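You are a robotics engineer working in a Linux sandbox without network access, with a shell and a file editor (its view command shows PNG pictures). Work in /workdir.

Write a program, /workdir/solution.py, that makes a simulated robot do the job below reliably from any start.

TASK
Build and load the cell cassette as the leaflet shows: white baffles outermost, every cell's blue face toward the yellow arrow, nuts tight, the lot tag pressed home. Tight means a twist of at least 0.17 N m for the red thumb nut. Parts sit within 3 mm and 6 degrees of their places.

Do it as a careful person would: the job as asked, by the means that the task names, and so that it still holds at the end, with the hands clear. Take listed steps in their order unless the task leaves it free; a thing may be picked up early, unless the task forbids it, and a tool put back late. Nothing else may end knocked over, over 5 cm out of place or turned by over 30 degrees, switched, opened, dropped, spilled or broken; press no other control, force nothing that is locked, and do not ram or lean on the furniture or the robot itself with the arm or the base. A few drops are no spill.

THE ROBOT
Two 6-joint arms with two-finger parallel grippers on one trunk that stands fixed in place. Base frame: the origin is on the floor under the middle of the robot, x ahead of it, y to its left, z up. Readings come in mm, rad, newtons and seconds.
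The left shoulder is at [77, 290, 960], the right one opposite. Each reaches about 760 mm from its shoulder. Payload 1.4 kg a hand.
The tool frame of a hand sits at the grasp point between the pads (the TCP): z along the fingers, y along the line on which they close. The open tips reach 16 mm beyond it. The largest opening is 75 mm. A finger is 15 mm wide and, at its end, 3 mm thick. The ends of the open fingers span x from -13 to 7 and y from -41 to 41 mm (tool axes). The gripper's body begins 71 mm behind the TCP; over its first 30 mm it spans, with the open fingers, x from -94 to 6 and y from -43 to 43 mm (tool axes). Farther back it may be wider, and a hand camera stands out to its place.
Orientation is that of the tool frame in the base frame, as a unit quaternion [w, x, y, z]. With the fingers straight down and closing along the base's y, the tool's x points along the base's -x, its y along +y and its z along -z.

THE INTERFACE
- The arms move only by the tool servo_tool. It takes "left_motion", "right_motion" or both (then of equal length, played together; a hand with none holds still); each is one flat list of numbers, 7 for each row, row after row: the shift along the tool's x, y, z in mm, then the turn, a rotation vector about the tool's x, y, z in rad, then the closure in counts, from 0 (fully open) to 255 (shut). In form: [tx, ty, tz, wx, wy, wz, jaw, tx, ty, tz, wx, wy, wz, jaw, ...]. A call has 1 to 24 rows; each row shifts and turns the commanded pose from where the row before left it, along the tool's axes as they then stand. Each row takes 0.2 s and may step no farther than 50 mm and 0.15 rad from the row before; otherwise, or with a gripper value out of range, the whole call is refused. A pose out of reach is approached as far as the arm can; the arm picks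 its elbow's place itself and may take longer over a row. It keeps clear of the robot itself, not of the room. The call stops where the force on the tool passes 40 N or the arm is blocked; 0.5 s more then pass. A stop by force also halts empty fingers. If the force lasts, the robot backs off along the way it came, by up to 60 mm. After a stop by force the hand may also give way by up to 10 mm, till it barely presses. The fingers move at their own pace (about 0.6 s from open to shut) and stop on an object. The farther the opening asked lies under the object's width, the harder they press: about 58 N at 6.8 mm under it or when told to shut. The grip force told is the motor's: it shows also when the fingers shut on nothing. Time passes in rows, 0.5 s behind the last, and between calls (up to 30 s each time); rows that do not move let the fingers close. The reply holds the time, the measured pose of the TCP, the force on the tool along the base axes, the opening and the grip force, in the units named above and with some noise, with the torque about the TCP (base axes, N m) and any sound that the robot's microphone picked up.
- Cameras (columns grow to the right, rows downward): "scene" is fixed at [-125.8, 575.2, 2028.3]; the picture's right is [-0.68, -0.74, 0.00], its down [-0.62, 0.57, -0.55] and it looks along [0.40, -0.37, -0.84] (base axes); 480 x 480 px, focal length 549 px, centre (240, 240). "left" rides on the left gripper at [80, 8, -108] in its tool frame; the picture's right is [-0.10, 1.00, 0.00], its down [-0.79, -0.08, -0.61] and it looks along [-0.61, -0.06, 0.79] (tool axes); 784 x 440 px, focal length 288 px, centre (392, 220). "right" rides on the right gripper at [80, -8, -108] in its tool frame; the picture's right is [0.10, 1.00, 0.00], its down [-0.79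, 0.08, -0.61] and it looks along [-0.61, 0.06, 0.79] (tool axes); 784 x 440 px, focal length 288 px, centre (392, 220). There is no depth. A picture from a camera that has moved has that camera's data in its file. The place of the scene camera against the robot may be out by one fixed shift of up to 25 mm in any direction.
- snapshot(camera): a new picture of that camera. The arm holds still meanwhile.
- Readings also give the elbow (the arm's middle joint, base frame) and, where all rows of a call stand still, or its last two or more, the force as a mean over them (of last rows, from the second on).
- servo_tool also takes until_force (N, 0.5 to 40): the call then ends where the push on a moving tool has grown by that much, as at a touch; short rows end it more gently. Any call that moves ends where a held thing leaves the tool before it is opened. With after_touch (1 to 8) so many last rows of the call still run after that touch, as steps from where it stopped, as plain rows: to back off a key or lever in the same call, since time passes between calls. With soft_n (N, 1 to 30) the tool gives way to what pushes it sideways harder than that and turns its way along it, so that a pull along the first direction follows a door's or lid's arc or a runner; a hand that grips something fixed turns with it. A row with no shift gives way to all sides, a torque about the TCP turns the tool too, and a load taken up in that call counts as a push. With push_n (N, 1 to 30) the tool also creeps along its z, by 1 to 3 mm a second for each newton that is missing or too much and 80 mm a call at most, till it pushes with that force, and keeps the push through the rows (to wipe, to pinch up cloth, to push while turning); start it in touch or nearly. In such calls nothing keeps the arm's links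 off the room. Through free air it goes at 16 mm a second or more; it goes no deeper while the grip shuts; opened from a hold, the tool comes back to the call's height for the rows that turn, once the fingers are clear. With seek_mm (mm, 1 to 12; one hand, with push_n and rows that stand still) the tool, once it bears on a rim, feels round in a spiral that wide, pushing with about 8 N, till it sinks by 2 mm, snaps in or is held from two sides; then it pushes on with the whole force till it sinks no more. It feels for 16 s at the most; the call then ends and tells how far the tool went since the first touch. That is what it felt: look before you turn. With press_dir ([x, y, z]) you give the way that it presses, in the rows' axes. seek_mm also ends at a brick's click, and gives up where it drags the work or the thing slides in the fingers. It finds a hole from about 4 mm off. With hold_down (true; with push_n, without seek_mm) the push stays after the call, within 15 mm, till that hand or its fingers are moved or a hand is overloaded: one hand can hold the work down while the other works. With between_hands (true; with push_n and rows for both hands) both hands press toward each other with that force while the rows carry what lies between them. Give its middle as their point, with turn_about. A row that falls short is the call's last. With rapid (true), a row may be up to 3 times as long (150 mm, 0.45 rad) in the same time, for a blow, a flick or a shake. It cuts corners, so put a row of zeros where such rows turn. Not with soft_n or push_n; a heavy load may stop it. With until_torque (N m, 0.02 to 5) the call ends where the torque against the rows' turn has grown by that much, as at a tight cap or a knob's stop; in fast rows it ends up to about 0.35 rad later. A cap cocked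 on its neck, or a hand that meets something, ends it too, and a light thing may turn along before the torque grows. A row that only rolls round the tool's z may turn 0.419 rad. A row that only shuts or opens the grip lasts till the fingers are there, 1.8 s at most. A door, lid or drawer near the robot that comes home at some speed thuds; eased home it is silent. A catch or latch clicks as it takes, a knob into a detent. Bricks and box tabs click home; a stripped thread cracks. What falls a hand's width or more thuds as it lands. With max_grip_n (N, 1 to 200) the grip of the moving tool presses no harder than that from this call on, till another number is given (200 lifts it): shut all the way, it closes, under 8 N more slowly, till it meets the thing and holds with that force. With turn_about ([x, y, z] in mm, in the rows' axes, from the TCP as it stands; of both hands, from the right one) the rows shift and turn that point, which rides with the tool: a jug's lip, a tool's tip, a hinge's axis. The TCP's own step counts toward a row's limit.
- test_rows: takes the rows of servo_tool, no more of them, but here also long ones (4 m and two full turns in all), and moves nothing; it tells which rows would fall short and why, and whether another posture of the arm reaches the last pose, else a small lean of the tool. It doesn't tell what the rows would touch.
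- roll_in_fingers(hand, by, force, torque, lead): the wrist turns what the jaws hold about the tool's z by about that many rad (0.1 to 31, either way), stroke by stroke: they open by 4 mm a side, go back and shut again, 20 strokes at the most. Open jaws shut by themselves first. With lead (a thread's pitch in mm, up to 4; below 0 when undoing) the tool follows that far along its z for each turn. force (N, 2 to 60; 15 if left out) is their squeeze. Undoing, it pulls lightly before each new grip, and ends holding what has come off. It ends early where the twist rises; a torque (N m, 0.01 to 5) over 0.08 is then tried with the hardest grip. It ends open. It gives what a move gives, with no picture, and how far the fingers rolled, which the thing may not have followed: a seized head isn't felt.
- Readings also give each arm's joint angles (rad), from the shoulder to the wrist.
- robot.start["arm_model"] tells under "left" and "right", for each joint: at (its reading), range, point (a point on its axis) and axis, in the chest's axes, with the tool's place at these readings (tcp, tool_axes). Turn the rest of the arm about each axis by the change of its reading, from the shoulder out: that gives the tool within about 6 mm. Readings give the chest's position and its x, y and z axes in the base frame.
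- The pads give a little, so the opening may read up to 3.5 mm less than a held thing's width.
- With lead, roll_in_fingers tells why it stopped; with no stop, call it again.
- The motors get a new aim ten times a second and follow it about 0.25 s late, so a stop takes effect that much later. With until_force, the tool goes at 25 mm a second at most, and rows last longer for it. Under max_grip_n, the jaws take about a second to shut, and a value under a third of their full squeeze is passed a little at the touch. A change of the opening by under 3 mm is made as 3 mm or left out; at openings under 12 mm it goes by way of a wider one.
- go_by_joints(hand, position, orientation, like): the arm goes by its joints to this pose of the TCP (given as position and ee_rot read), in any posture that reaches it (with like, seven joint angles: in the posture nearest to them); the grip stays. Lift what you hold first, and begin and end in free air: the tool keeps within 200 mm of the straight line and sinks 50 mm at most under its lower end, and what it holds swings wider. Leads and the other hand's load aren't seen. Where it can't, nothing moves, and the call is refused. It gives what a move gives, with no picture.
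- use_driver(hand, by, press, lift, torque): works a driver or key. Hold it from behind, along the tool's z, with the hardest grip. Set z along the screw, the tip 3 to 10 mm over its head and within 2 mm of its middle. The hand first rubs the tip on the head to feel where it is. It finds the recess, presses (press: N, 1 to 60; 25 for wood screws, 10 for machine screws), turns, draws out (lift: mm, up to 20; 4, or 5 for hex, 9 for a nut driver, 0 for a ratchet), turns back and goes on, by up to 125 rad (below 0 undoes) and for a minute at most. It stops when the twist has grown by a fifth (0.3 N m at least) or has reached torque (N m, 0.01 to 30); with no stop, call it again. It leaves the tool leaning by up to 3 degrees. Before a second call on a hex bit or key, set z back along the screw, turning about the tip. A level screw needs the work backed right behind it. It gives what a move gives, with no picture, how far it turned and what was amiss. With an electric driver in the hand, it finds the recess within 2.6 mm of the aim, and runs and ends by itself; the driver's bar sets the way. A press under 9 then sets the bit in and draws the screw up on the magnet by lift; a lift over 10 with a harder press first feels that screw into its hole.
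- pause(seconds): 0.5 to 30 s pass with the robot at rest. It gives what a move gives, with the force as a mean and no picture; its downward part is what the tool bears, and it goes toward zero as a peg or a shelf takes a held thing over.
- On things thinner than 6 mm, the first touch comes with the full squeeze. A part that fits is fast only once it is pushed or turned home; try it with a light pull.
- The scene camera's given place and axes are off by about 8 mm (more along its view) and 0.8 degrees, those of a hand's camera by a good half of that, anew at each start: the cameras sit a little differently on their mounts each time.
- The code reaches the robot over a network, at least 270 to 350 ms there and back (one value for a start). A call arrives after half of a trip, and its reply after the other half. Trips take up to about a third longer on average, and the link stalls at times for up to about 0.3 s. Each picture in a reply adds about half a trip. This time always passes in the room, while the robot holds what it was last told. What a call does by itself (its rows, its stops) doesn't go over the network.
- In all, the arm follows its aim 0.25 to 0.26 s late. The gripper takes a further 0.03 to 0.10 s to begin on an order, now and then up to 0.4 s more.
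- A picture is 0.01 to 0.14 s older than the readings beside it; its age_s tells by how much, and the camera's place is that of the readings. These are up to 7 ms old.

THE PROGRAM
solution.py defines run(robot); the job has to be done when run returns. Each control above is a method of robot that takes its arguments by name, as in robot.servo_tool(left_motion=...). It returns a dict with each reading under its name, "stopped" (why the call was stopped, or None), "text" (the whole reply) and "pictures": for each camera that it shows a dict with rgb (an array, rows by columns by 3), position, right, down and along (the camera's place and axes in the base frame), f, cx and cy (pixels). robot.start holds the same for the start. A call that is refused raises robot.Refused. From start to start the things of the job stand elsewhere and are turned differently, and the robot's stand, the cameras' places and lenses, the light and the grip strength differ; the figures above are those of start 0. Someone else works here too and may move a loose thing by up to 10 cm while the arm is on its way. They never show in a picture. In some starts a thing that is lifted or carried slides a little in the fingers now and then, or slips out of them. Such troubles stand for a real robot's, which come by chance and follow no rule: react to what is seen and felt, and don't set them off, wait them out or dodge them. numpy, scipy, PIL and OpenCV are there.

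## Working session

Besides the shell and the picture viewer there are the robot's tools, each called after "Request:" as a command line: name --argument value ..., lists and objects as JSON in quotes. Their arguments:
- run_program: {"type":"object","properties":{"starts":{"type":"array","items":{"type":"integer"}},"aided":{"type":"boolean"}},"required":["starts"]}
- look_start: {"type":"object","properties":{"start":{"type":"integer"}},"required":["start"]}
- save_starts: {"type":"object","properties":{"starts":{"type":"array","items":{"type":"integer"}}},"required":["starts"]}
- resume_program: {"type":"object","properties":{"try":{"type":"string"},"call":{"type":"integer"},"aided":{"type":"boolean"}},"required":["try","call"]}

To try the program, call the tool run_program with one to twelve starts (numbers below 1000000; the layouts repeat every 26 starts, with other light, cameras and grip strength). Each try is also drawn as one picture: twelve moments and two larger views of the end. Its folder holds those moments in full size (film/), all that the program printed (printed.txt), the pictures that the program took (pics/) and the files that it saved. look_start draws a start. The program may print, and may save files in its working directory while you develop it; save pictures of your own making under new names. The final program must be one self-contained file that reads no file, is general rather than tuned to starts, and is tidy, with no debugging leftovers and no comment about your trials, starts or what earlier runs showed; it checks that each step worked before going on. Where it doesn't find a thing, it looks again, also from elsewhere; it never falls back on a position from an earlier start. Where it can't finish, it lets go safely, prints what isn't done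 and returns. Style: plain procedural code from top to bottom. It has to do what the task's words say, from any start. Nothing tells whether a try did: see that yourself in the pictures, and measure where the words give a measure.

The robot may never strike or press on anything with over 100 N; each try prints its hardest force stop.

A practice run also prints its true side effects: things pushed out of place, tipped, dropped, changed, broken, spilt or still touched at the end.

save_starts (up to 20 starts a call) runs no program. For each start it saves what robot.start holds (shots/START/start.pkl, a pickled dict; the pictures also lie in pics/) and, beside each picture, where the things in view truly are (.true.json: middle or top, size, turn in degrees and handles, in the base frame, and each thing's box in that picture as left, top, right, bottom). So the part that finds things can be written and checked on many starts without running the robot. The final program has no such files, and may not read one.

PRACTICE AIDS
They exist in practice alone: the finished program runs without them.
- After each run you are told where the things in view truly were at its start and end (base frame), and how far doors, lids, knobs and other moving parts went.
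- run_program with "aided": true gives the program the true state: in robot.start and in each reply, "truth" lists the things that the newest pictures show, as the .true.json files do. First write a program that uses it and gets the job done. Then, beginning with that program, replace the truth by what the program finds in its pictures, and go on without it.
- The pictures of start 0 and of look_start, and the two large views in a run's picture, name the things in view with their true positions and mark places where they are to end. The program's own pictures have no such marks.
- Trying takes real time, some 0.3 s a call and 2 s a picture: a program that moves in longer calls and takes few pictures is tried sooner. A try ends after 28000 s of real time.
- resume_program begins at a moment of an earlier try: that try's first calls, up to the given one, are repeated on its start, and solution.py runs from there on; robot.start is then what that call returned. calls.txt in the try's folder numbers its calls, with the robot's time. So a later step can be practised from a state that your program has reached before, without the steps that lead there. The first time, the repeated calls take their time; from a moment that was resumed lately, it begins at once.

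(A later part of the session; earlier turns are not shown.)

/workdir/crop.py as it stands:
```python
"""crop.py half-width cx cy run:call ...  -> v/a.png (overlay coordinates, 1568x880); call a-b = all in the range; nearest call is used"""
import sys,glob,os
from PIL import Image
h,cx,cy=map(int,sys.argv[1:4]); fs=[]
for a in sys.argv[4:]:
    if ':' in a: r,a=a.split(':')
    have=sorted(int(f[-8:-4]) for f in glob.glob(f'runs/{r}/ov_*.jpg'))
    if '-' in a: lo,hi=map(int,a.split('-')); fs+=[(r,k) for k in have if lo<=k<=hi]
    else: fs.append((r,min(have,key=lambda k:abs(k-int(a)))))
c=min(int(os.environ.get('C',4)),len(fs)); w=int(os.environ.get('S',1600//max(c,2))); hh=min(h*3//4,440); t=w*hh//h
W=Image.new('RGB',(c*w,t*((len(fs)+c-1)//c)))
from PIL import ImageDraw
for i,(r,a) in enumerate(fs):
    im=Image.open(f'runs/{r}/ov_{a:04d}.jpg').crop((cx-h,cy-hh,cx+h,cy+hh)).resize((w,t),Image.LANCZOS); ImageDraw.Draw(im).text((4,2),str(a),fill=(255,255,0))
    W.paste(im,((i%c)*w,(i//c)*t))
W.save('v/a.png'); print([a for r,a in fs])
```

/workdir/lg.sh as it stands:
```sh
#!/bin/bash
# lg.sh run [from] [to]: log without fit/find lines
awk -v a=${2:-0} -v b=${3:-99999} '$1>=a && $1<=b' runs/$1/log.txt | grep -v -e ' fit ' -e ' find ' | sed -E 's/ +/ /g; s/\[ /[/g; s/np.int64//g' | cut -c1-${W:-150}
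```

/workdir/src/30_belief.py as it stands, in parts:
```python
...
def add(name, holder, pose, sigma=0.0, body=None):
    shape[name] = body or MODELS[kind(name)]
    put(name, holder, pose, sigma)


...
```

View /workdir/v/a.png

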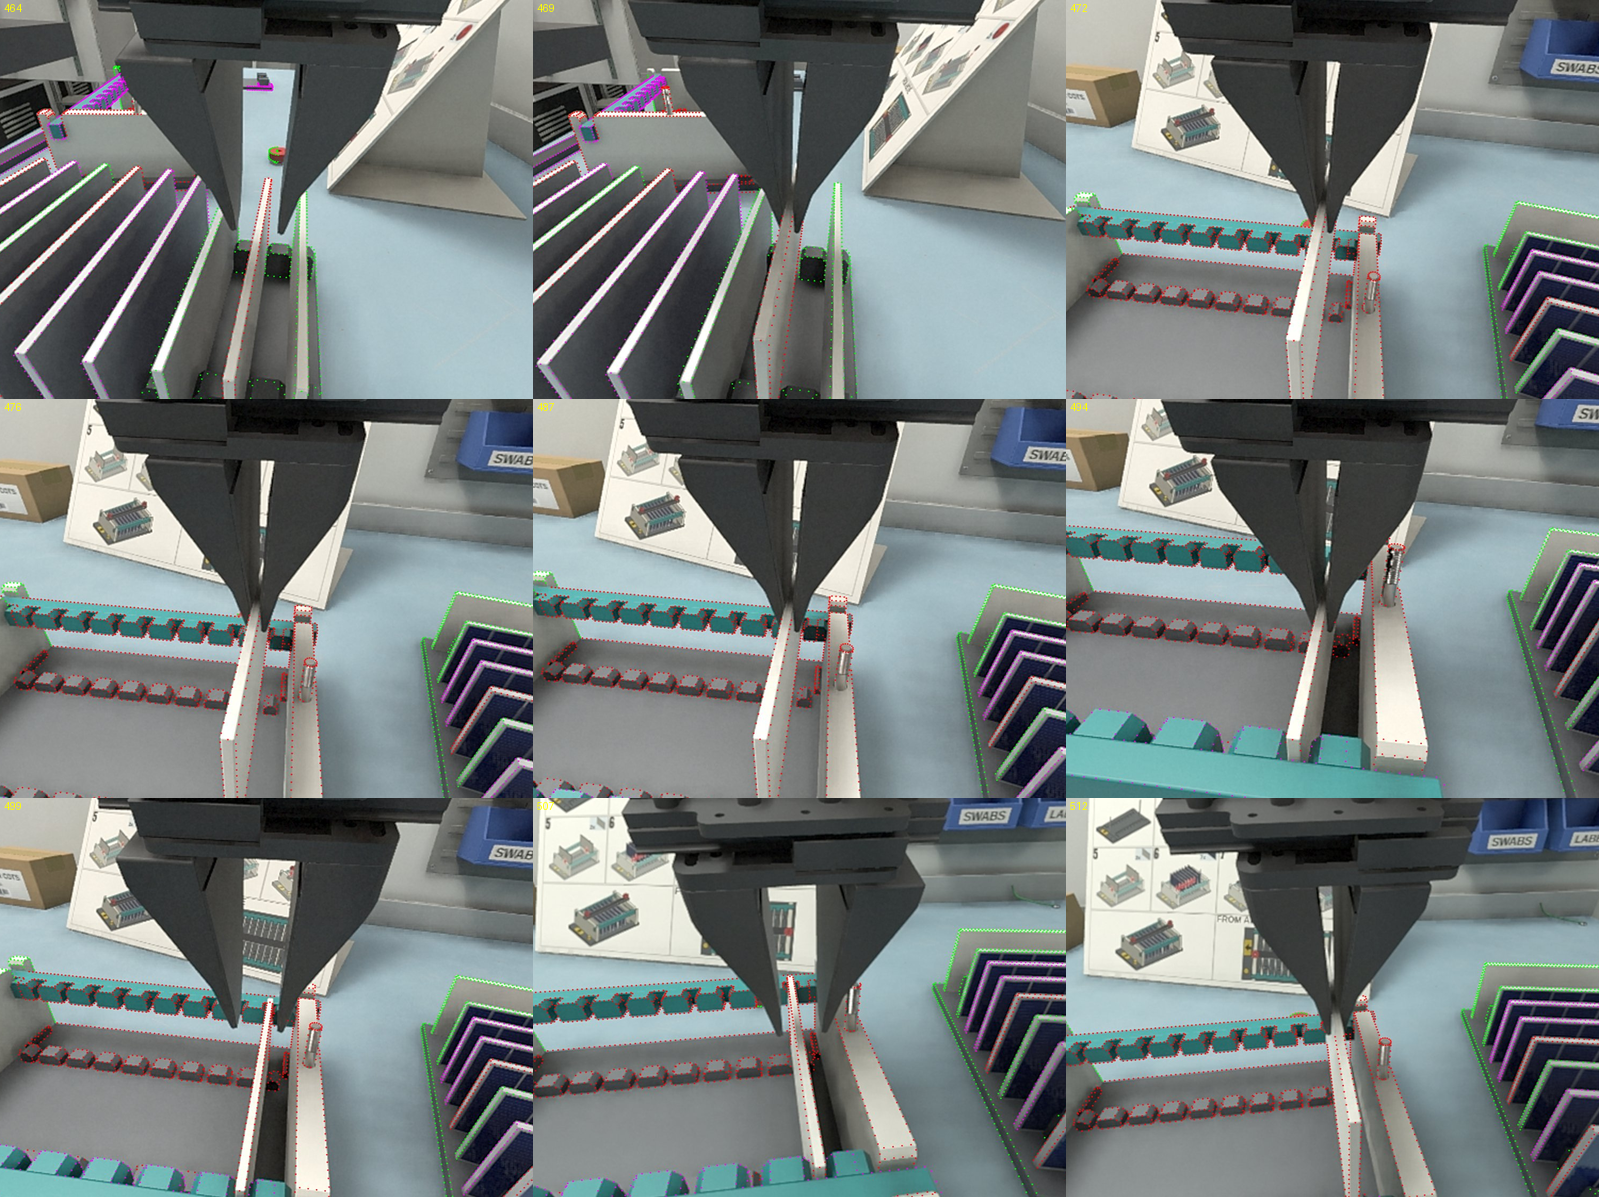

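```bash
cd /workdir && W=130 ./lg.sh 026_start7 640 1120 | grep -v arrive | awk 'NR<14 || NR%8==0' | head -50; echo; W=130 ./lg.sh 026_start7 47 253 | grep -v arrive | head -50
```

```text
641 1322.8 hover baffle 2 0 [-0.49 0.15 61.62 -0.45 0.15 60.92]
644 1327.3 dip baffle 2 [-0.06 -0.34 49.07 -0.14 -0.34 48.67] [-0.2, -0.3, -0.1]
648 1333.1 down baffle 2 [1.53 0.76 41.9 2.15 0.76 42. ] [0.1, -0.1, 6.4]
649 1340.4 jiggled baffle 2 [1.61 -1.33 42.01 1.61 -1.34 42.67]
652 1343.2 down baffle 2 [1.67 -1.66 41.81 2.18 -1.66 42.37] [0.4, -0.5, 7.5]
654 1352.2 jiggled baffle 2 [0.29 0.04 42.02 0.87 0.04 42.61]
657 1354.9 down baffle 2 [0.11 -0.25 41.89 0.92 -0.25 42.17] [-0.5, 0.1, 6.6]
659 1365.1 jiggled baffle 2 [1.65 -1.73 42.37 2.41 -1.74 42.87]
662 1367.8 down baffle 2 [1.9 -1.72 42.09 2.85 -1.72 42.39] [-0.5, 0.2, 6.1]
664 1379.3 jiggled baffle 2 [0.3 4.86 38.34 -0.19 4.84 40.69]
671 1388.8 down baffle 2 [1.73 9.64 5.35 0.59 9.6 8.64] [1.1, 0.6, 0.3]
673 1401.3 jiggled baffle 2 [1.25 9.7 4.23 0.03 9.63 8.05]
678 1411.3 hover baffle 2 0 [-0.5 0.06 59.04 -0.23 0.06 58.87]
686 1430.0 jiggled baffle 2 [-0.67 -1.74 41.42 -0.55 -1.74 41.43]
706 1486.4 jiggled baffle 2 [-0.71 5.11 38.51 -0.79 5.09 40.67]
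732 1545.5 jiggled baffle 2 [1.59 -1.96 40.93 2.31 -1.96 41.08]
754 1603.4 hover baffle 2 0.8 [-0.9 -0.12 61.62 -0.61 -0.12 61.37]
775 1650.5 down baffle 2 [2.48 0.34 44.11 3.34 0.33 44.86] [-0.6, 1.0, 3.9]
801 1715.9 jiggled baffle 2 [3.38 0.02 42.21 4. 0.02 43.35]
821 1772.3 jiggled baffle 2 [-1.5 -2.89 43.07 -0.47 -2.89 43.39]
844 1826.1 jiggled baffle 2 [0.64 -1.05 44.55 1.07 -1.05 45.29]
869 1887.4 dip baffle 2 [-0.98 -1.95 47.81 -1.05 -1.95 47.69] [0.1, 0.3, -0.4]
889 1941.9 jiggled baffle 2 [-0.8 -0.85 43.31 0.39 -0.86 43.91]
913 1997.1 jiggled baffle 2 [2.81 -0.58 45. 3. -0.58 46.2 ]
937 2048.4 down baffle 2 [2.4 9.74 13.55 1.22 9.7 16.81] [2.5, -0.4, -0.2]
960 2102.4 down baffle 2 [0.67 -1.58 44.88 1.77 -1.58 45.26] [-1.5, 1.6, 4.7]
985 2166.0 hover baffle 2 2.2 [0.82 -0.25 61.63 0.71 -0.25 61.85]
1006 2210.0 down baffle 2 [2.14 -1.25 44.97 3.31 -1.26 45.61] [-0.4, 0.1, 5.0]
1029 2265.4 down baffle 2 [4.62 -0.21 45.6 5.45 -0.21 46.31] [0.0, -0.8, 5.4]
1051 2325.4 hover baffle 2 1.1 [-0.15 3.03 60.14 -0.71 3.03 61.04]
1072 2374.2 jiggled baffle 2 [0.08 -3.19 44.55 1.14 -3.19 44.57]
1094 2428.0 jiggled baffle 2 [3.55 0.49 45.51 3.19 0.48 47.15]
1114 2481.8 jiggled baffle 2 [-1.6 0.01 46.38 -1.37 0.01 46.79]
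1118 2498.1 TROUBLE out of reach
1119 2500.4 tight route left -18.0

47 122.7 SOUGHT tag True
47 122.7 TRANSFER tag left [-141.3 -55.3 17.2] [-0.17 -0.67 -0.72]
57 150.0 at grasp tag [0.28 -1.94 0.13 -0.12 0.09 -0.06]
58 151.5 shut 15.8
60 153.6 in hand [-0.04 -0.05 -0.26 0.02 -0.1 -0.03]
67 176.0 hover tag 0 [1.81 -0.97 14.22]
69 179.6 hover tag 0 [-0.63 0.4 14.82]
73 188.2 hover tag 0 [-0.19 0.08 13.43]
76 192.4 dip tag [0.54 0.86 12.5 ] [-2.2, -0.7, 4.9]
81 202.5 hover tag 0 [-1.2 -0.56 14.59]
85 211.0 hover tag 0 [-0.86 -0.86 13.28]
89 219.7 hover tag 0 [-2.21 0.52 15.26]
93 227.0 hover tag -0.8 [-0.52 -0.16 14.29]
96 231.1 dip tag [0.36 0.87 12.61] [-3.2, -1.1, 7.7]
100 238.8 hover tag 0.8 [-0.67 0.1 13.68]
104 247.3 hover tag 0.8 [0.25 -0.64 14.13]
108 256.2 hover tag 0.8 [-0.9 -0.28 14.33]
111 260.3 dip tag [-1.5 -0.27 13.87] [-3.0, 0.0, 8.3]
116 270.4 hover tag -0.4 [0.57 -0.28 14.47]
119 274.4 dip tag [-0.06 3.26 13.09] [-1.6, -0.4, 6.8]
124 284.6 hover tag -1.5 [-0.52 -1.37 13.67]
128 293.3 hover tag -1.5 [-0.11 0.11 13.69]
131 297.3 dip tag [1.18 0.99 11.96] [-2.6, -0.9, 6.1]
136 307.7 hover tag 1.5 [-0.1 -0.76 13.77]
140 316.1 hover tag 1.5 [-0.65 0.95 14.35]
144 324.4 hover tag 1.5 [-0.93 -0.5 14.16]
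147 328.4 dip tag [-1.86 -0.24 14.83] [-3.1, -0.8, 8.3]
152 338.4 hover tag 0.4 [-0.47 1.17 14.04]
156 346.8 hover tag 0.4 [0.31 -0.52 13.38]
159 350.9 dip tag [-0.27 0.15 12.83] [-2.7, -0.4, 6.1]
164 360.9 hover tag 0 [-1.67 -0.23 13.86]
168 369.2 hover tag 0 [0.15 -0.09 13.83]
171 373.2 dip tag [-0.18 0.07 13.3 ] [-2.4, -1.3, 7.2]
176 383.4 hover tag -2.2 [-1.67 0.42 13.67]
180 392.0 hover tag -2.2 [-1.04 -1.9 14.16]
183 398.1 hover tag -2.2 [-0.43 -0.18 14.69]
186 402.4 dip tag [1.84 1.08 11.78] [-2.2, -1.5, 7.6]
191 412.6 hover tag 2.2 [-1.01 1.24 14.17]
195 421.1 hover tag 2.2 [-0.46 1.51 14.28]
199 429.3 hover tag 2.2 [-1.53 0.1 13.96]
202 433.4 dip tag [-3.56 0.59 13.29] [-2.7, -1.2, 6.4]
205 438.7 hover tag -1.1 [-0.78 0.31 14.65]
209 447.3 hover tag -1.1 [-1.04 0.07 13.74]
213 455.9 hover tag -1.1 [-0.26 -0.17 14.14]
216 459.9 dip tag [0.88 0.26 11. ] [-1.4, -1.8, 5.8]
221 469.9 hover tag 1.1 [-1.61 -0.01 14.45]
225 478.2 hover tag 1.1 [1.28 -0.09 13.74]
229 486.7 hover tag 1.1 [-1.12 0.93 14.69]
232 490.9 dip tag [-2.3 1.85 12.03] [-2.2, -1.2, 6.0]
237 500.9 hover tag 0 [0.44 0.38 14.78]
```

```bash
cd /workdir && W=150 ./lg.sh 026_start6 49 200 | grep -v arrive | head -60
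```

```text
49 132.8 SOUGHT tag True
49 132.8 TRANSFER tag right [-141.3 -55.3 17.2] [0.26 0.68 -0.68]
59 159.9 at grasp tag [-2.8 0.3 -3.57 0.11 0.23 0.12]
60 161.3 shut 15.3
62 163.3 in hand [5.54 0.07 2.2 -0.07 0.37 0.03]
69 182.6 hover tag 0 [0.25 -2.31 14.94]
73 191.3 hover tag 0 [-0.85 0.12 16.49]
77 199.9 hover tag 0 [0.73 -0.08 16.58]
80 204.5 dip tag [0.78 -0.11 16.75] [-1.7, -2.6, 3.7]
85 214.8 hover tag 0 [0.73 0.69 17.33]
89 223.6 hover tag 0 [0.19 -1.42 17.33]
93 232.3 hover tag 0 [0.57 -1.58 17.38]
96 236.9 dip tag [0.83 -1.74 17.26] [-2.5, -3.6, 7.8]
101 247.4 hover tag -0.8 [0.87 -1.54 17.89]
105 256.3 hover tag -0.8 [1.35 -1.61 17.94]
109 265.0 hover tag -0.8 [1.94 -1.71 18.13]
114 275.2 hover tag 0.8 [3.02 -1.94 18.25]
118 283.9 hover tag 0.8 [3.2 -2.13 18.52]
122 292.6 hover tag 0.8 [3.13 -1.97 18.64]
127 302.8 hover tag -0.4 [2.53 -1.54 18.64]
131 311.6 hover tag -0.4 [2.37 -1.07 18.86]
135 320.4 hover tag -0.4 [1.89 -0.66 19.03]
140 330.6 hover tag -1.5 [1.08 -0.12 19.03]
144 339.4 hover tag -1.5 [0.97 0.18 18.92]
148 348.1 hover tag -1.5 [0.71 0.4 18.97]
151 352.6 dip tag [1.18 0.29 19.09] [0.6, -11.0, 23.4]
156 362.9 hover tag 1.5 [1.84 0.32 19.07]
160 371.8 hover tag 1.5 [1.5 0.6 19.07]
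164 380.6 hover tag 1.5 [1.25 0.82 19.01]
167 385.1 dip tag [0.35 1.02 18.91] [3.8, -10.5, 26.8]
172 395.6 hover tag 0.4 [0.34 1.29 19.02]
176 404.3 hover tag 0.4 [0.15 1.36 18.86]
180 413.0 hover tag 0.4 [-0.41 1.43 18.9 ]
181 413.0 TEXT servo_tool stopped in row 6 (right hand): the arm was blocked (hand on something outside); the commanded pose is now the measured one
181 417.0 TROUBLE stopped in row 6 (right hand): the arm was blocked (hand on something outside); the commanded pose is now the measured one
182 420.2 CHECKPOINT tag
182 420.2 TRANSFER tag right [-141.3 -55.3 17.2] [0.63 -0.21 -0.75]
188 431.2 hover tag 0 [-4.06 4.48 19.13]
192 439.9 hover tag 0 [-3.85 4.24 18.88]
196 448.4 hover tag 0 [-3.77 4.09 18.85]
```

```bash
cd /workdir && C=4 python crop.py 200 784 460 026_start6:53 56 62 65 77 80 96 151 026_start7:52 55 60 63 73 76 96 111
```

```text
[53, 57, 62, 65, 77, 80, 96, 151, 51, 55, 60, 63, 73, 76, 96, 111]
```

View /workdir/v/a.png

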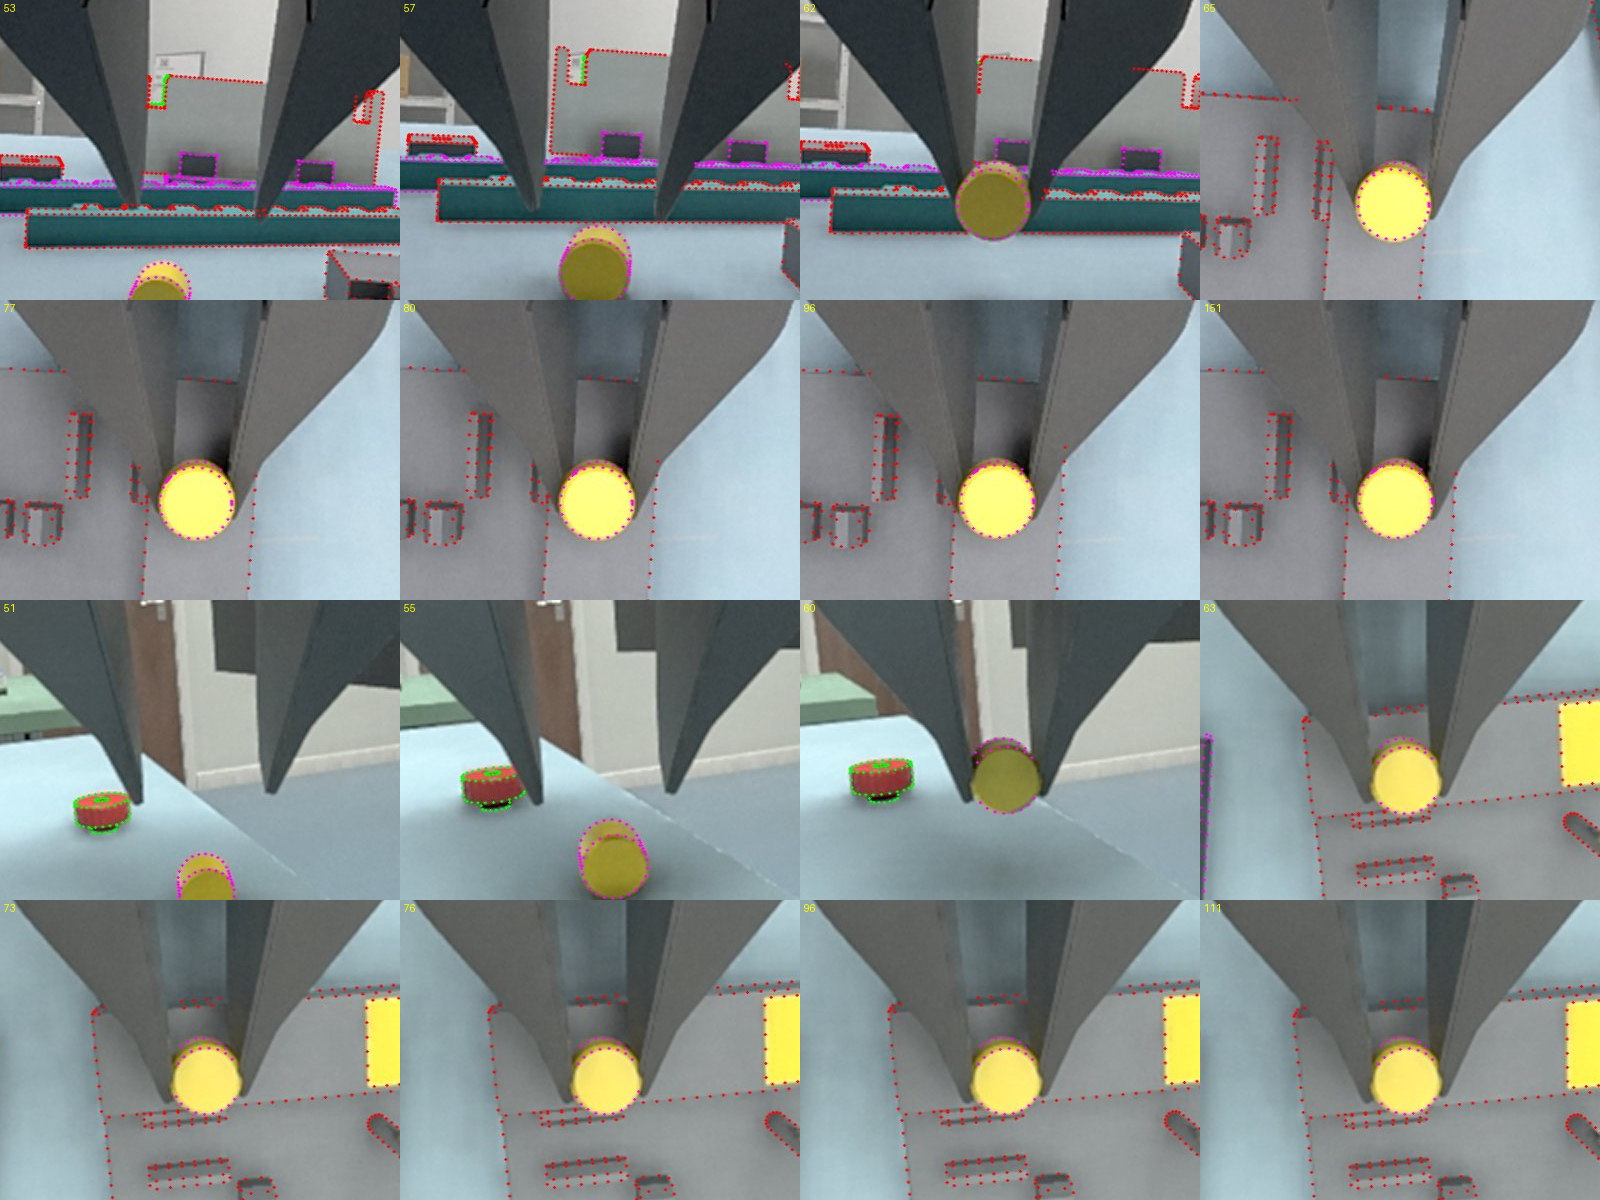

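```bash
cd /workdir && W=130 ./lg.sh 026_start4 310 480 | grep -v arrive | head -40; echo; W=130 ./lg.sh 026_start4 1675 1730 | grep -v arrive;  echo; W=130 ./lg.sh 026_start0 277 372 | grep -v -e arrive -e ' drag '
```

```text
310 653.6 IN SEAT comb 2 [-0.99 -0.06 -0.44 -0.99 0.35 -0.23] True
310 653.6 CHECKPOINT comb 2
310 653.6 CHECKPOINT comb 2
310 653.6 TRANSFER baffle 1 right [88. 0. 10.] [0.16 0.47 -0.87]
319 679.5 at grasp baffle 1 [2.11 1.02 1.28 -0.11 0.06 -0.18]
320 680.9 shut 2.4
322 682.9 in hand [-2.59 0. -1.35 -0. -0.35 -0. ]
328 700.6 hover baffle 1 0 [0.71 2.08 59.4 0.55 2.08 58.41]
332 709.4 hover baffle 1 0 [-1.76 0.88 60.8 -1.94 0.87 60.05]
336 718.3 hover baffle 1 0 [-1.19 1.34 65.78 -1.32 1.34 65.6 ]
339 723.2 dip baffle 1 [-0.57 0.4 51.48 -0.69 0.4 51.4 ] [-0.1, 0.4, -0.3]
342 727.7 down baffle 1 [-0.99 0.82 49.11 -1.24 0.82 49.39] [0.9, 0.5, 5.5]
343 735.0 jiggled baffle 1 [-2.35 1.69 49.6 -2.16 1.69 50.96]
346 737.6 down baffle 1 [-4.95 -0.35 48.93 -6.01 -0.36 49.72] [-0.5, 0.4, 5.0]
348 747.1 jiggled baffle 1 [-2.85 2.45 49.24 -2.86 2.43 50.92]
351 749.8 down baffle 1 [-2.99 2.56 48.83 -3.04 2.56 49.49] [0.1, 0.2, 4.6]
353 760.6 jiggled baffle 1 [-2.49 5.23 46.47 -0.96 5.19 48.97]
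356 763.3 down baffle 1 [-1.55 7.78 40.7 -1.53 7.76 43.1 ] [0.2, 0.3, 0.6]
358 775.8 jiggled baffle 1 [-2.49 7.56 40.78 -0.67 7.51 43.69]
362 780.1 down baffle 1 [-2.41 9.07 30.21 -1.47 9.03 33.19] [1.8, 0.7, 0.7]
364 793.4 jiggled baffle 1 [-2.64 8.61 30.26 -1.08 8.56 33.4 ]
369 802.8 hover baffle 1 0 [-0.44 0.15 61.97 0.34 0.15 60.98]
372 807.7 dip baffle 1 [-0.08 0.71 49.61 0.3 0.71 49.18] [-0.2, 1.0, -0.6]
375 812.4 down baffle 1 [-1.03 1.58 47.86 -1.34 1.57 48.25] [0.5, 0.2, 5.4]
376 819.7 jiggled baffle 1 [-1.85 3.11 48.51 -1.87 3.1 50.18]
379 822.4 down baffle 1 [-3.9 0.8 47.9 -5.34 0.8 48.45] [0.1, 0.5, 6.1]
381 831.7 jiggled baffle 1 [-3.82 0.22 48.54 -4.08 0.21 49.53]
384 834.4 down baffle 1 [-4.42 0.12 47.85 -5.36 0.11 47.45] [-1.0, 0.4, 4.3]
386 845.1 jiggled baffle 1 [-6.26 1.76 48.62 -6.04 1.76 49.59]
389 847.8 down baffle 1 [-6.13 1.45 48.03 -6.23 1.45 48.17] [-0.5, 0.3, 3.0]
391 859.7 jiggled baffle 1 [-5.06 0.57 48.36 -4.56 0.57 48.97]
394 862.4 down baffle 1 [-4.43 0.63 48.03 -4.96 0.63 47.55] [-0.6, 0.5, 5.0]
397 876.9 jiggled baffle 1 [-1.77 6.68 43.86 0.03 6.64 46.67]
402 886.1 hover baffle 1 -0.8 [1.25 -1.38 63.12 1.88 -1.41 60.49]
406 896.1 hover baffle 1 -0.8 [-0.26 0.64 63.64 -0.66 0.64 62.98]
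409 901.1 dip baffle 1 [-0.36 2.74 49.92 -1.05 2.74 49.55] [-0.2, -0.9, 0.0]
412 905.7 down baffle 1 [-0.66 3.75 47.99 -1.61 3.74 49.61] [-0.2, -0.5, 5.6]
413 912.9 jiggled baffle 1 [-1.9 2.44 48.93 -1.73 2.44 49.91]
416 915.6 down baffle 1 [-4.49 0.79 48.01 -5.65 0.78 47.74] [-0.9, -0.6, 4.2]
418 925.0 jiggled baffle 1 [-4.3 2.01 48.76 -4.64 2.01 49.71]

1675 3919.7 DRAGGED base [-1.62 10.06 -0.01 -0.06 -0. 2.46] [1.5 0.72 -1.54 -1.19 0.12 1.02]
1675 3919.7 CHECKPOINT baffle 2
1675 3919.7 TRANSFER baffle 2 right [-88. 0. 10.] [0.21 0.68 -0.71]
1684 3946.5 at grasp baffle 2 [3.91 0.14 1.92 -0.29 0.33 0.77]
1685 3948.0 shut 2.4
1687 3950.0 in hand [-3.53 -0.06 -2.47 0.29 2.35 0.02]
1694 3970.2 hover baffle 2 0 [-0.48 0.98 63.1 -0.66 0.98 64.09]
1698 3980.1 hover baffle 2 0 [0.18 -0.67 60.52 -0.03 -0.67 59.98]
1701 3985.3 dip baffle 2 [-0.25 1.29 53.1 0.03 1.29 53.5 ] [-0.2, -0.1, 0.7]
1710 3999.9 down baffle 2 [-1.5 6.31 -1.68 0.84 5.93 7.85] [-0.5, -0.3, 3.0]
1712 4009.4 jiggled baffle 2 [0.66 4.82 3.98 2.05 4.81 5.62]
1715 4012.1 down baffle 2 [0.14 3.17 -0.44 0.69 3.16 0.85] [-1.3, -1.5, 1.5]
1720 4020.6 IN SEAT baffle 2 [0.22 -0.21 -0.03 -0.57 -0.22 0.07] True
1720 4020.6 CHECKPOINT baffle 2

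277 575.1 IN SEAT comb 1 [0.47 -0.74 -0.87 0.47 -0.78 -0.54] True
277 575.1 CHECKPOINT comb 1
277 575.1 CHECKPOINT comb 1
277 575.1 TRANSFER baffle 1 right [88. 0. 10.] [-0.01 0.62 -0.79]
286 603.8 at grasp baffle 1 [3.86 1.76 5.42 -0.37 0.25 -0.01]
288 609.0 TROUBLE no grip on baffle 1
288 609.0 CHECKPOINT baffle 1
288 609.0 course base -1.78 [409.06 41.95] -114.36 (['bar'], 'end plate 1', 'left') False
288 609.0 course base -1.44 [441.1 30.18] -103.03 ([], 'end plate 1', 'left') False
288 609.0 course base -1.4 [435.9 46.17] -99.74 ([], 'end plate 1', 'left') False
288 609.0 course base -1.22 [451.37 46.11] -102.66 ([], 'end plate 1', 'left') False
288 609.0 course base -1.18 [409.88 25.54] -87.69 ([], 'end plate 1', 'left') False
288 609.0 course base -1.17 [447.7 60.38] -105.55 ([], 'end plate 1', 'left') False
288 609.0 course base -1.16 [413.77 72.73] -86.87 ([], 'end plate 1', 'left') False
288 609.0 course base -1.14 [446.99 46.77] -97.08 ([], 'end plate 1', 'left') False
288 609.0 course rack -7.77 [483.05 -237.82] -4.77 ([], 'rack', 'left') True
299 643.0 at grasp rack [0.5 -0.73 0.27 -0.11 -0.11 -0.22]
300 644.5 shut 9.6
310 659.0 DRAGGED rack [5.45 1.95 -0.09 -0.03 -0.01 0.54] [0.29 -2.24 -4.01 0.1 0.84 -0.35]
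310 659.0 CHECKPOINT baffle 1
310 659.0 TRANSFER baffle 1 right [88. 0. 10.] [0.01 0.17 -0.99]
320 688.7 at grasp baffle 1 [-0.84 -0.48 -0.16 0.02 0.15 -0.08]
321 690.2 shut 2.5
323 692.3 in hand [0.69 -0.06 -0.5 -0.06 -0.76 -0.06]
323 692.3 tight route right -0.25
330 709.4 hover baffle 1 0 [-1.18 0.84 62.8 -1.27 0.84 62.83]
334 717.8 hover baffle 1 0 [0.73 0.24 61.89 0.79 0.24 60.9 ]
337 722.2 dip baffle 1 [-0.21 0.9 51.72 -0.22 0.9 51.87] [2.7, 1.5, 1.7]
340 726.1 down baffle 1 [-0.34 0.99 51.01 -0.51 0.98 51.44] [2.2, 1.2, 2.7]
341 732.8 jiggled baffle 1 [-0.79 0.19 50.22 -0.51 0.19 50.35]
344 735.5 down baffle 1 [-3.05 -0.45 50.21 -3.14 -0.45 50.25] [1.4, 0.3, 5.1]
346 744.3 jiggled baffle 1 [-0.3 1.29 46.15 0.28 1.29 46.69]
353 754.4 down baffle 1 [0.16 2.61 -2.85 0.41 2.61 -3.05] [0.3, 0.1, 1.8]
358 762.4 IN SEAT baffle 1 [-0.53 0.27 -3.44 -0.61 0.27 -3.43] True
358 762.4 CHECKPOINT baffle 1
358 762.4 TRANSFER baffle 1 left [-88. 0. 10.] [0.34 -0.03 -0.94]
368 789.8 at grasp baffle 1 [-3.08 -1.35 -2.21 0.11 -0.26 0.02]
369 791.3 shut 2.5
371 794.6 in hand [0.79 -0.83 13.06 -0.29 0.99 0.13]
```

```bash
cd /workdir && C=3 python crop.py 500 784 440 026_start4:314 318 323 326 330 333 345 400 780
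```

```text
[313, 317, 322, 324, 328, 332, 346, 402, 779]
```

View /workdir/v/a.png

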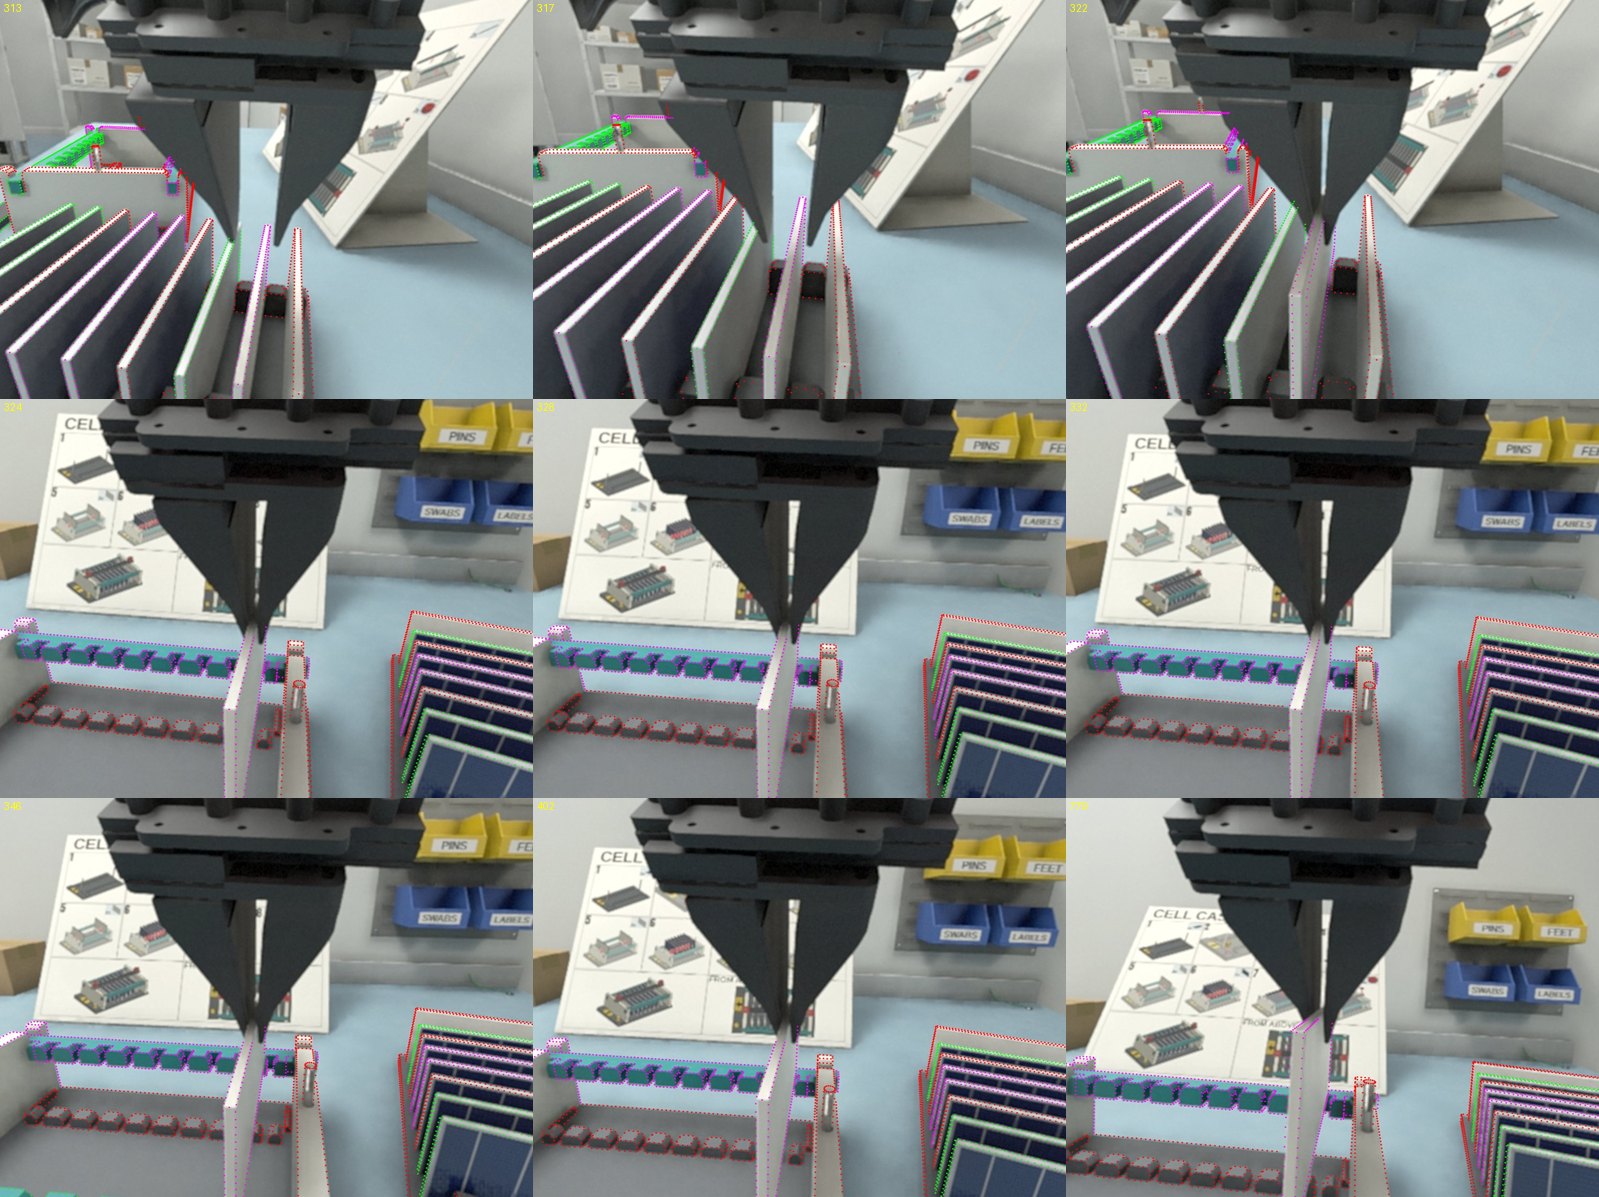

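```bash
cd /workdir && python - <<'E'
import json,glob
f=sorted(glob.glob('shots/4/**/*.true.json',recursive=True))
print(f)
d=json.load(open(f[0]))
d=d if isinstance(d,list) else d[list(d)[0]]
for t in d: print({k:v for k,v in t.items() if k not in('box',)})
E
grep -h " shut " runs/026_*/log.txt | awk '{print $4}' | tr '\n' ' '; cat dev/st.py
```

```text
['shots/4/pics/000_left.true.json', 'shots/4/pics/000_right.true.json', 'shots/4/pics/000_scene.true.json']
15.8 15.6 15.6 15.7 11.8 11.8 17.2 17.2 9.6 2.5 2.5 22.8 16.0 15.6 23.2 12.0 11.6 17.2 16.8 17.2 2.4 2.4 21.2 11.6 2.4 15.5 15.3 15.8 15.8 15.4 15.6 11.8 11.8 17.1 17.3 2.7 2.5 2.5 2.5 import glob,pickle,gzip,sys,time,os,json
_src=''.join(open(f).read() for f in sorted(glob.glob('/workdir/src/*.py')))
exec(compile(_src,'src','exec'))
_h=open('/workdir/dev/hooks.py').read()
exec(_h[_h.index('_EXTRA'):_h.index('def checkpoint')]); exec(open('/workdir/dev/lib.py').read().split('\n',2)[2])
def cp(run,label):
    _load(pickle.load(open(sorted(glob.glob(f'/workdir/runs/{run}/cp_*_{label}.pkl'))[-1],'rb')))
    state.setdefault('rack',world('rack'))
    if 'table' not in state:
        c=np.concatenate([footprint(n,world(n)) for n in THINGS]); state['table']=c.min(0),c.max(0)
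_J={}
def rgb_of(run,pic):
    if run not in _J: _J[run]=[(f,json.load(open(f))) for f in sorted(glob.glob(f'/workdir/runs/{run}/pics/*t.json'))]
    f=min(_J[run],key=lambda fj:norm(np.array(fj[1]['position'])-pic['position'])+100*norm(np.array(fj[1]['along'])-pic['along']))[0]
    return cv2.imread(f[:-4]+'png')[...,::-1].copy()
def st(run,call):
    f=glob.glob(f'/workdir/runs/{run}/st_{call:04d}_*.gz')[0]; d=pickle.load(gzip.open(f)); _load(d); h,w=d['args']
    pic=dict(d['pic']); pic['rgb']=rgb_of(run,pic); v=make_view(h,pic,w); v['rgb']=pic['rgb']; return v
def where(n):
    m=world(n)@inverse(LYING.get(kind(n),np.eye(4))); return (*m[:2,3].round().astype(int).tolist(),round(heading(m)/DEG))Traceback (most recent call last):
  File "<stdin>", line 6, in <module>
TypeError: 'float' object is not iterable
```

```bash
cd /workdir && C=2 python crop.py 170 790 700 026_start4:317 324 026_start7:499 487
```

```text
[317, 324, 499, 487]
```

View /workdir/v/a.png

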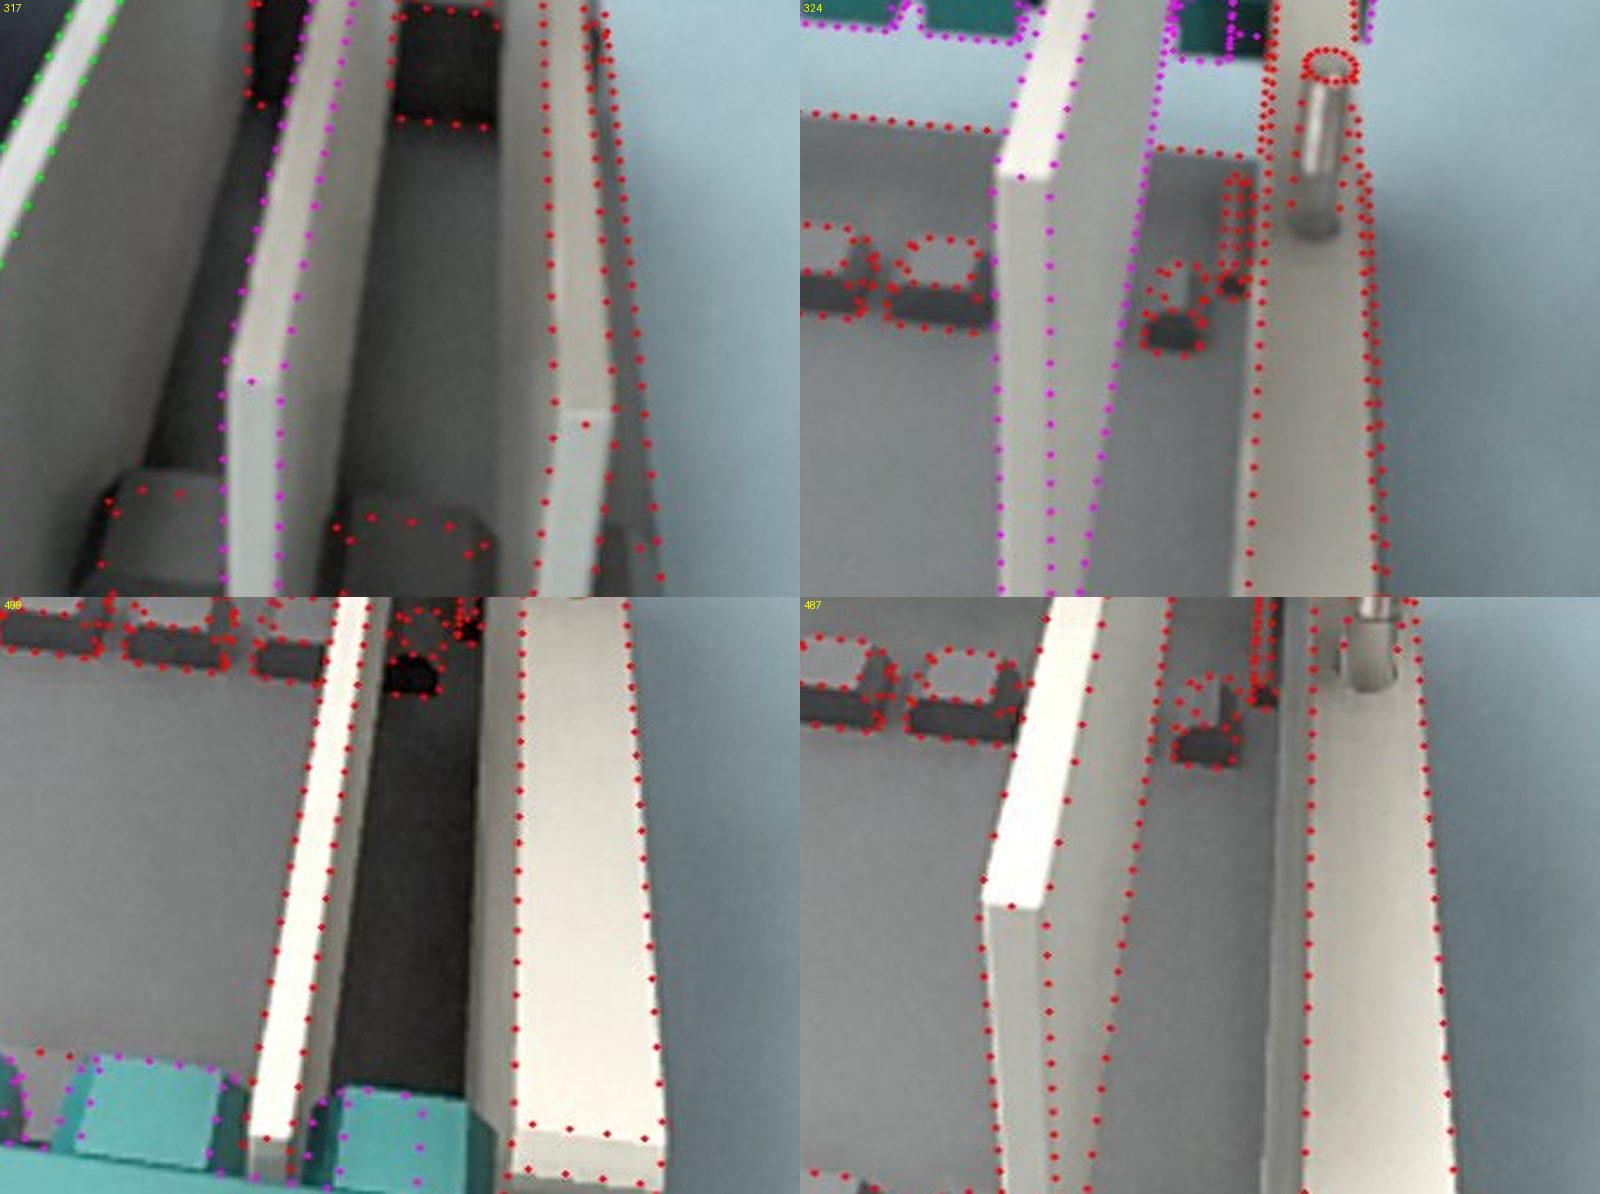

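```bash
cd /workdir && python - <<'E'
import json,glob
d=json.load(open('shots/4/pics/000_scene.true.json'))
print(d.keys())
for k,v in d.items():
    if isinstance(v,list):
        seen=set()
        for t in v:
            if isinstance(t,dict) and t.get('name') not in seen: seen.add(t.get('name')); print({k:v for k,v in t.items() if k not in('box',)})
E
cat dev/lib.py | head -40; ls dev exp
```

```text
dict_keys(['time_s', 'things'])
{'name': 'cassette base', 'centre': [492.0, 126.0, 790.0], 'size': [286.0, 168.0, 101.0], 'yaw': -93.0, 'tilt': 0, 'foot_top_z': [740.0, 841.0]}
{'name': 'end plate', 'centre': [512.0, 484.0, 781.0], 'size': [12.0, 168.0, 66.0], 'yaw': -88.0, 'tilt': 0, 'foot_top_z': [748.0, 814.0]}
{'name': 'side comb', 'centre': [530.0, 313.0, 747.0], 'size': [248.0, 18.0, 14.0], 'yaw': 0.0, 'tilt': 0, 'foot_top_z': [740.0, 754.0]}
{'name': 'baffle plate', 'centre': [608.0, -185.0, 780.0], 'size': [128.0, 4.0, 64.0], 'yaw': -109.0, 'tilt': 0, 'foot_top_z': [748.0, 812.0]}
{'name': 'half-cut solar cell', 'centre': [462.0, -136.0, 780.0], 'size': [128.0, 4.0, 64.0], 'yaw': -109.0, 'tilt': 0, 'foot_top_z': [748.0, 812.0]}
{'name': 'locking bar', 'centre': [365.0, 133.0, 745.0], 'size': [256.0, 22.0, 10.0], 'yaw': -91.0, 'tilt': 0, 'foot_top_z': [740.0, 750.0]}
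{'name': 'red thumb nut', 'centre': [339.0, -173.0, 747.0], 'size': [25.0, 25.0, 14.0], 'yaw': -101.0, 'tilt': 0, 'foot_top_z': [740.0, 754.0]}
import pickle,sys,time,glob,json,os
for _f in sorted(glob.glob('/workdir/src/[1-4]*.py')): exec(compile(open(_f).read(),_f,'exec'))
np.set_printoptions(precision=2,suppress=True,linewidth=170)
def overlay(view,rgb,names,scale=2):
    im=cv2.resize(rgb,None,fx=scale,fy=scale,interpolation=cv2.INTER_CUBIC); im=(255*(im/max(1,np.percentile(rgb,99.5))).clip(0,1)**.7).astype(np.uint8)
    for i,n in enumerate(names):
        uv=project(view,carry(inverse(world(view['hand']+' eye'))@world(n),visible(view,n)['at']))
        for u,v in uv: cv2.circle(im,(int(((u+.5)*scale-.5)*16),int(((v+.5)*scale-.5)*16)),int(8*scale),[(255,0,0),(0,255,0),(255,0,255)][i%3],-1,cv2.LINE_AA,4)
    return im[::-1,::-1].copy()
def sheet(ims,out,cols=1):
    ims=list(ims)
    while len(ims)%cols: ims.append(ims[0]*0)
    cv2.imwrite(out,np.vstack([np.hstack(ims[i:i+cols]) for i in range(0,len(ims),cols)])[...,::-1])
def reset(st):
    for d in(parent,local,shape,place_in_state,joints,seen_from,table_colour): d.clear()
    state['cov']=np.zeros((0,0)); leaflet.clear()
    for h in HANDS: arm_error[h]=np.zeros(15)
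    import types; wake(types.SimpleNamespace(start=st))
def start(k): return pickle.load(open(f'/workdir/shots/{k%26}/start.pkl','rb'))
PAL=np.array([(70,70,70),(255,255,255),(0,200,150),(255,0,0),(255,255,0),(0,0,255),(150,200,230)],np.uint8)
def maskpic(v):
    im=np.zeros(v['image'].shape,np.uint8)
    for i in(0,6,1,5,2,3,4): im[v['maps'][8+i]==0]=PAL[i]
    return im[::-1,::-1]
VERB=0
def note(*a):
    if VERB: print(*[round(float(x),2) if isinstance(x,(float,np.floating)) else x for x in a])
def trace(*a): pass
def checkpoint(*a): pass
dev:
bun.py
dims.py
ed.py
fing.py
hooks.py
lib.py
mock.py
p1.pkl
p2.pkl
p3.pkl
p4.pkl
par.py
plansim.py
replay_survey.py
st.py

exp:
base.py
e1.py
e2.py
e3.py
e4.py
e5.py
e6.py
e7.py
e8.py
e9.py
p1.py
s1.py
s2.py
s3.py
survey.py
```

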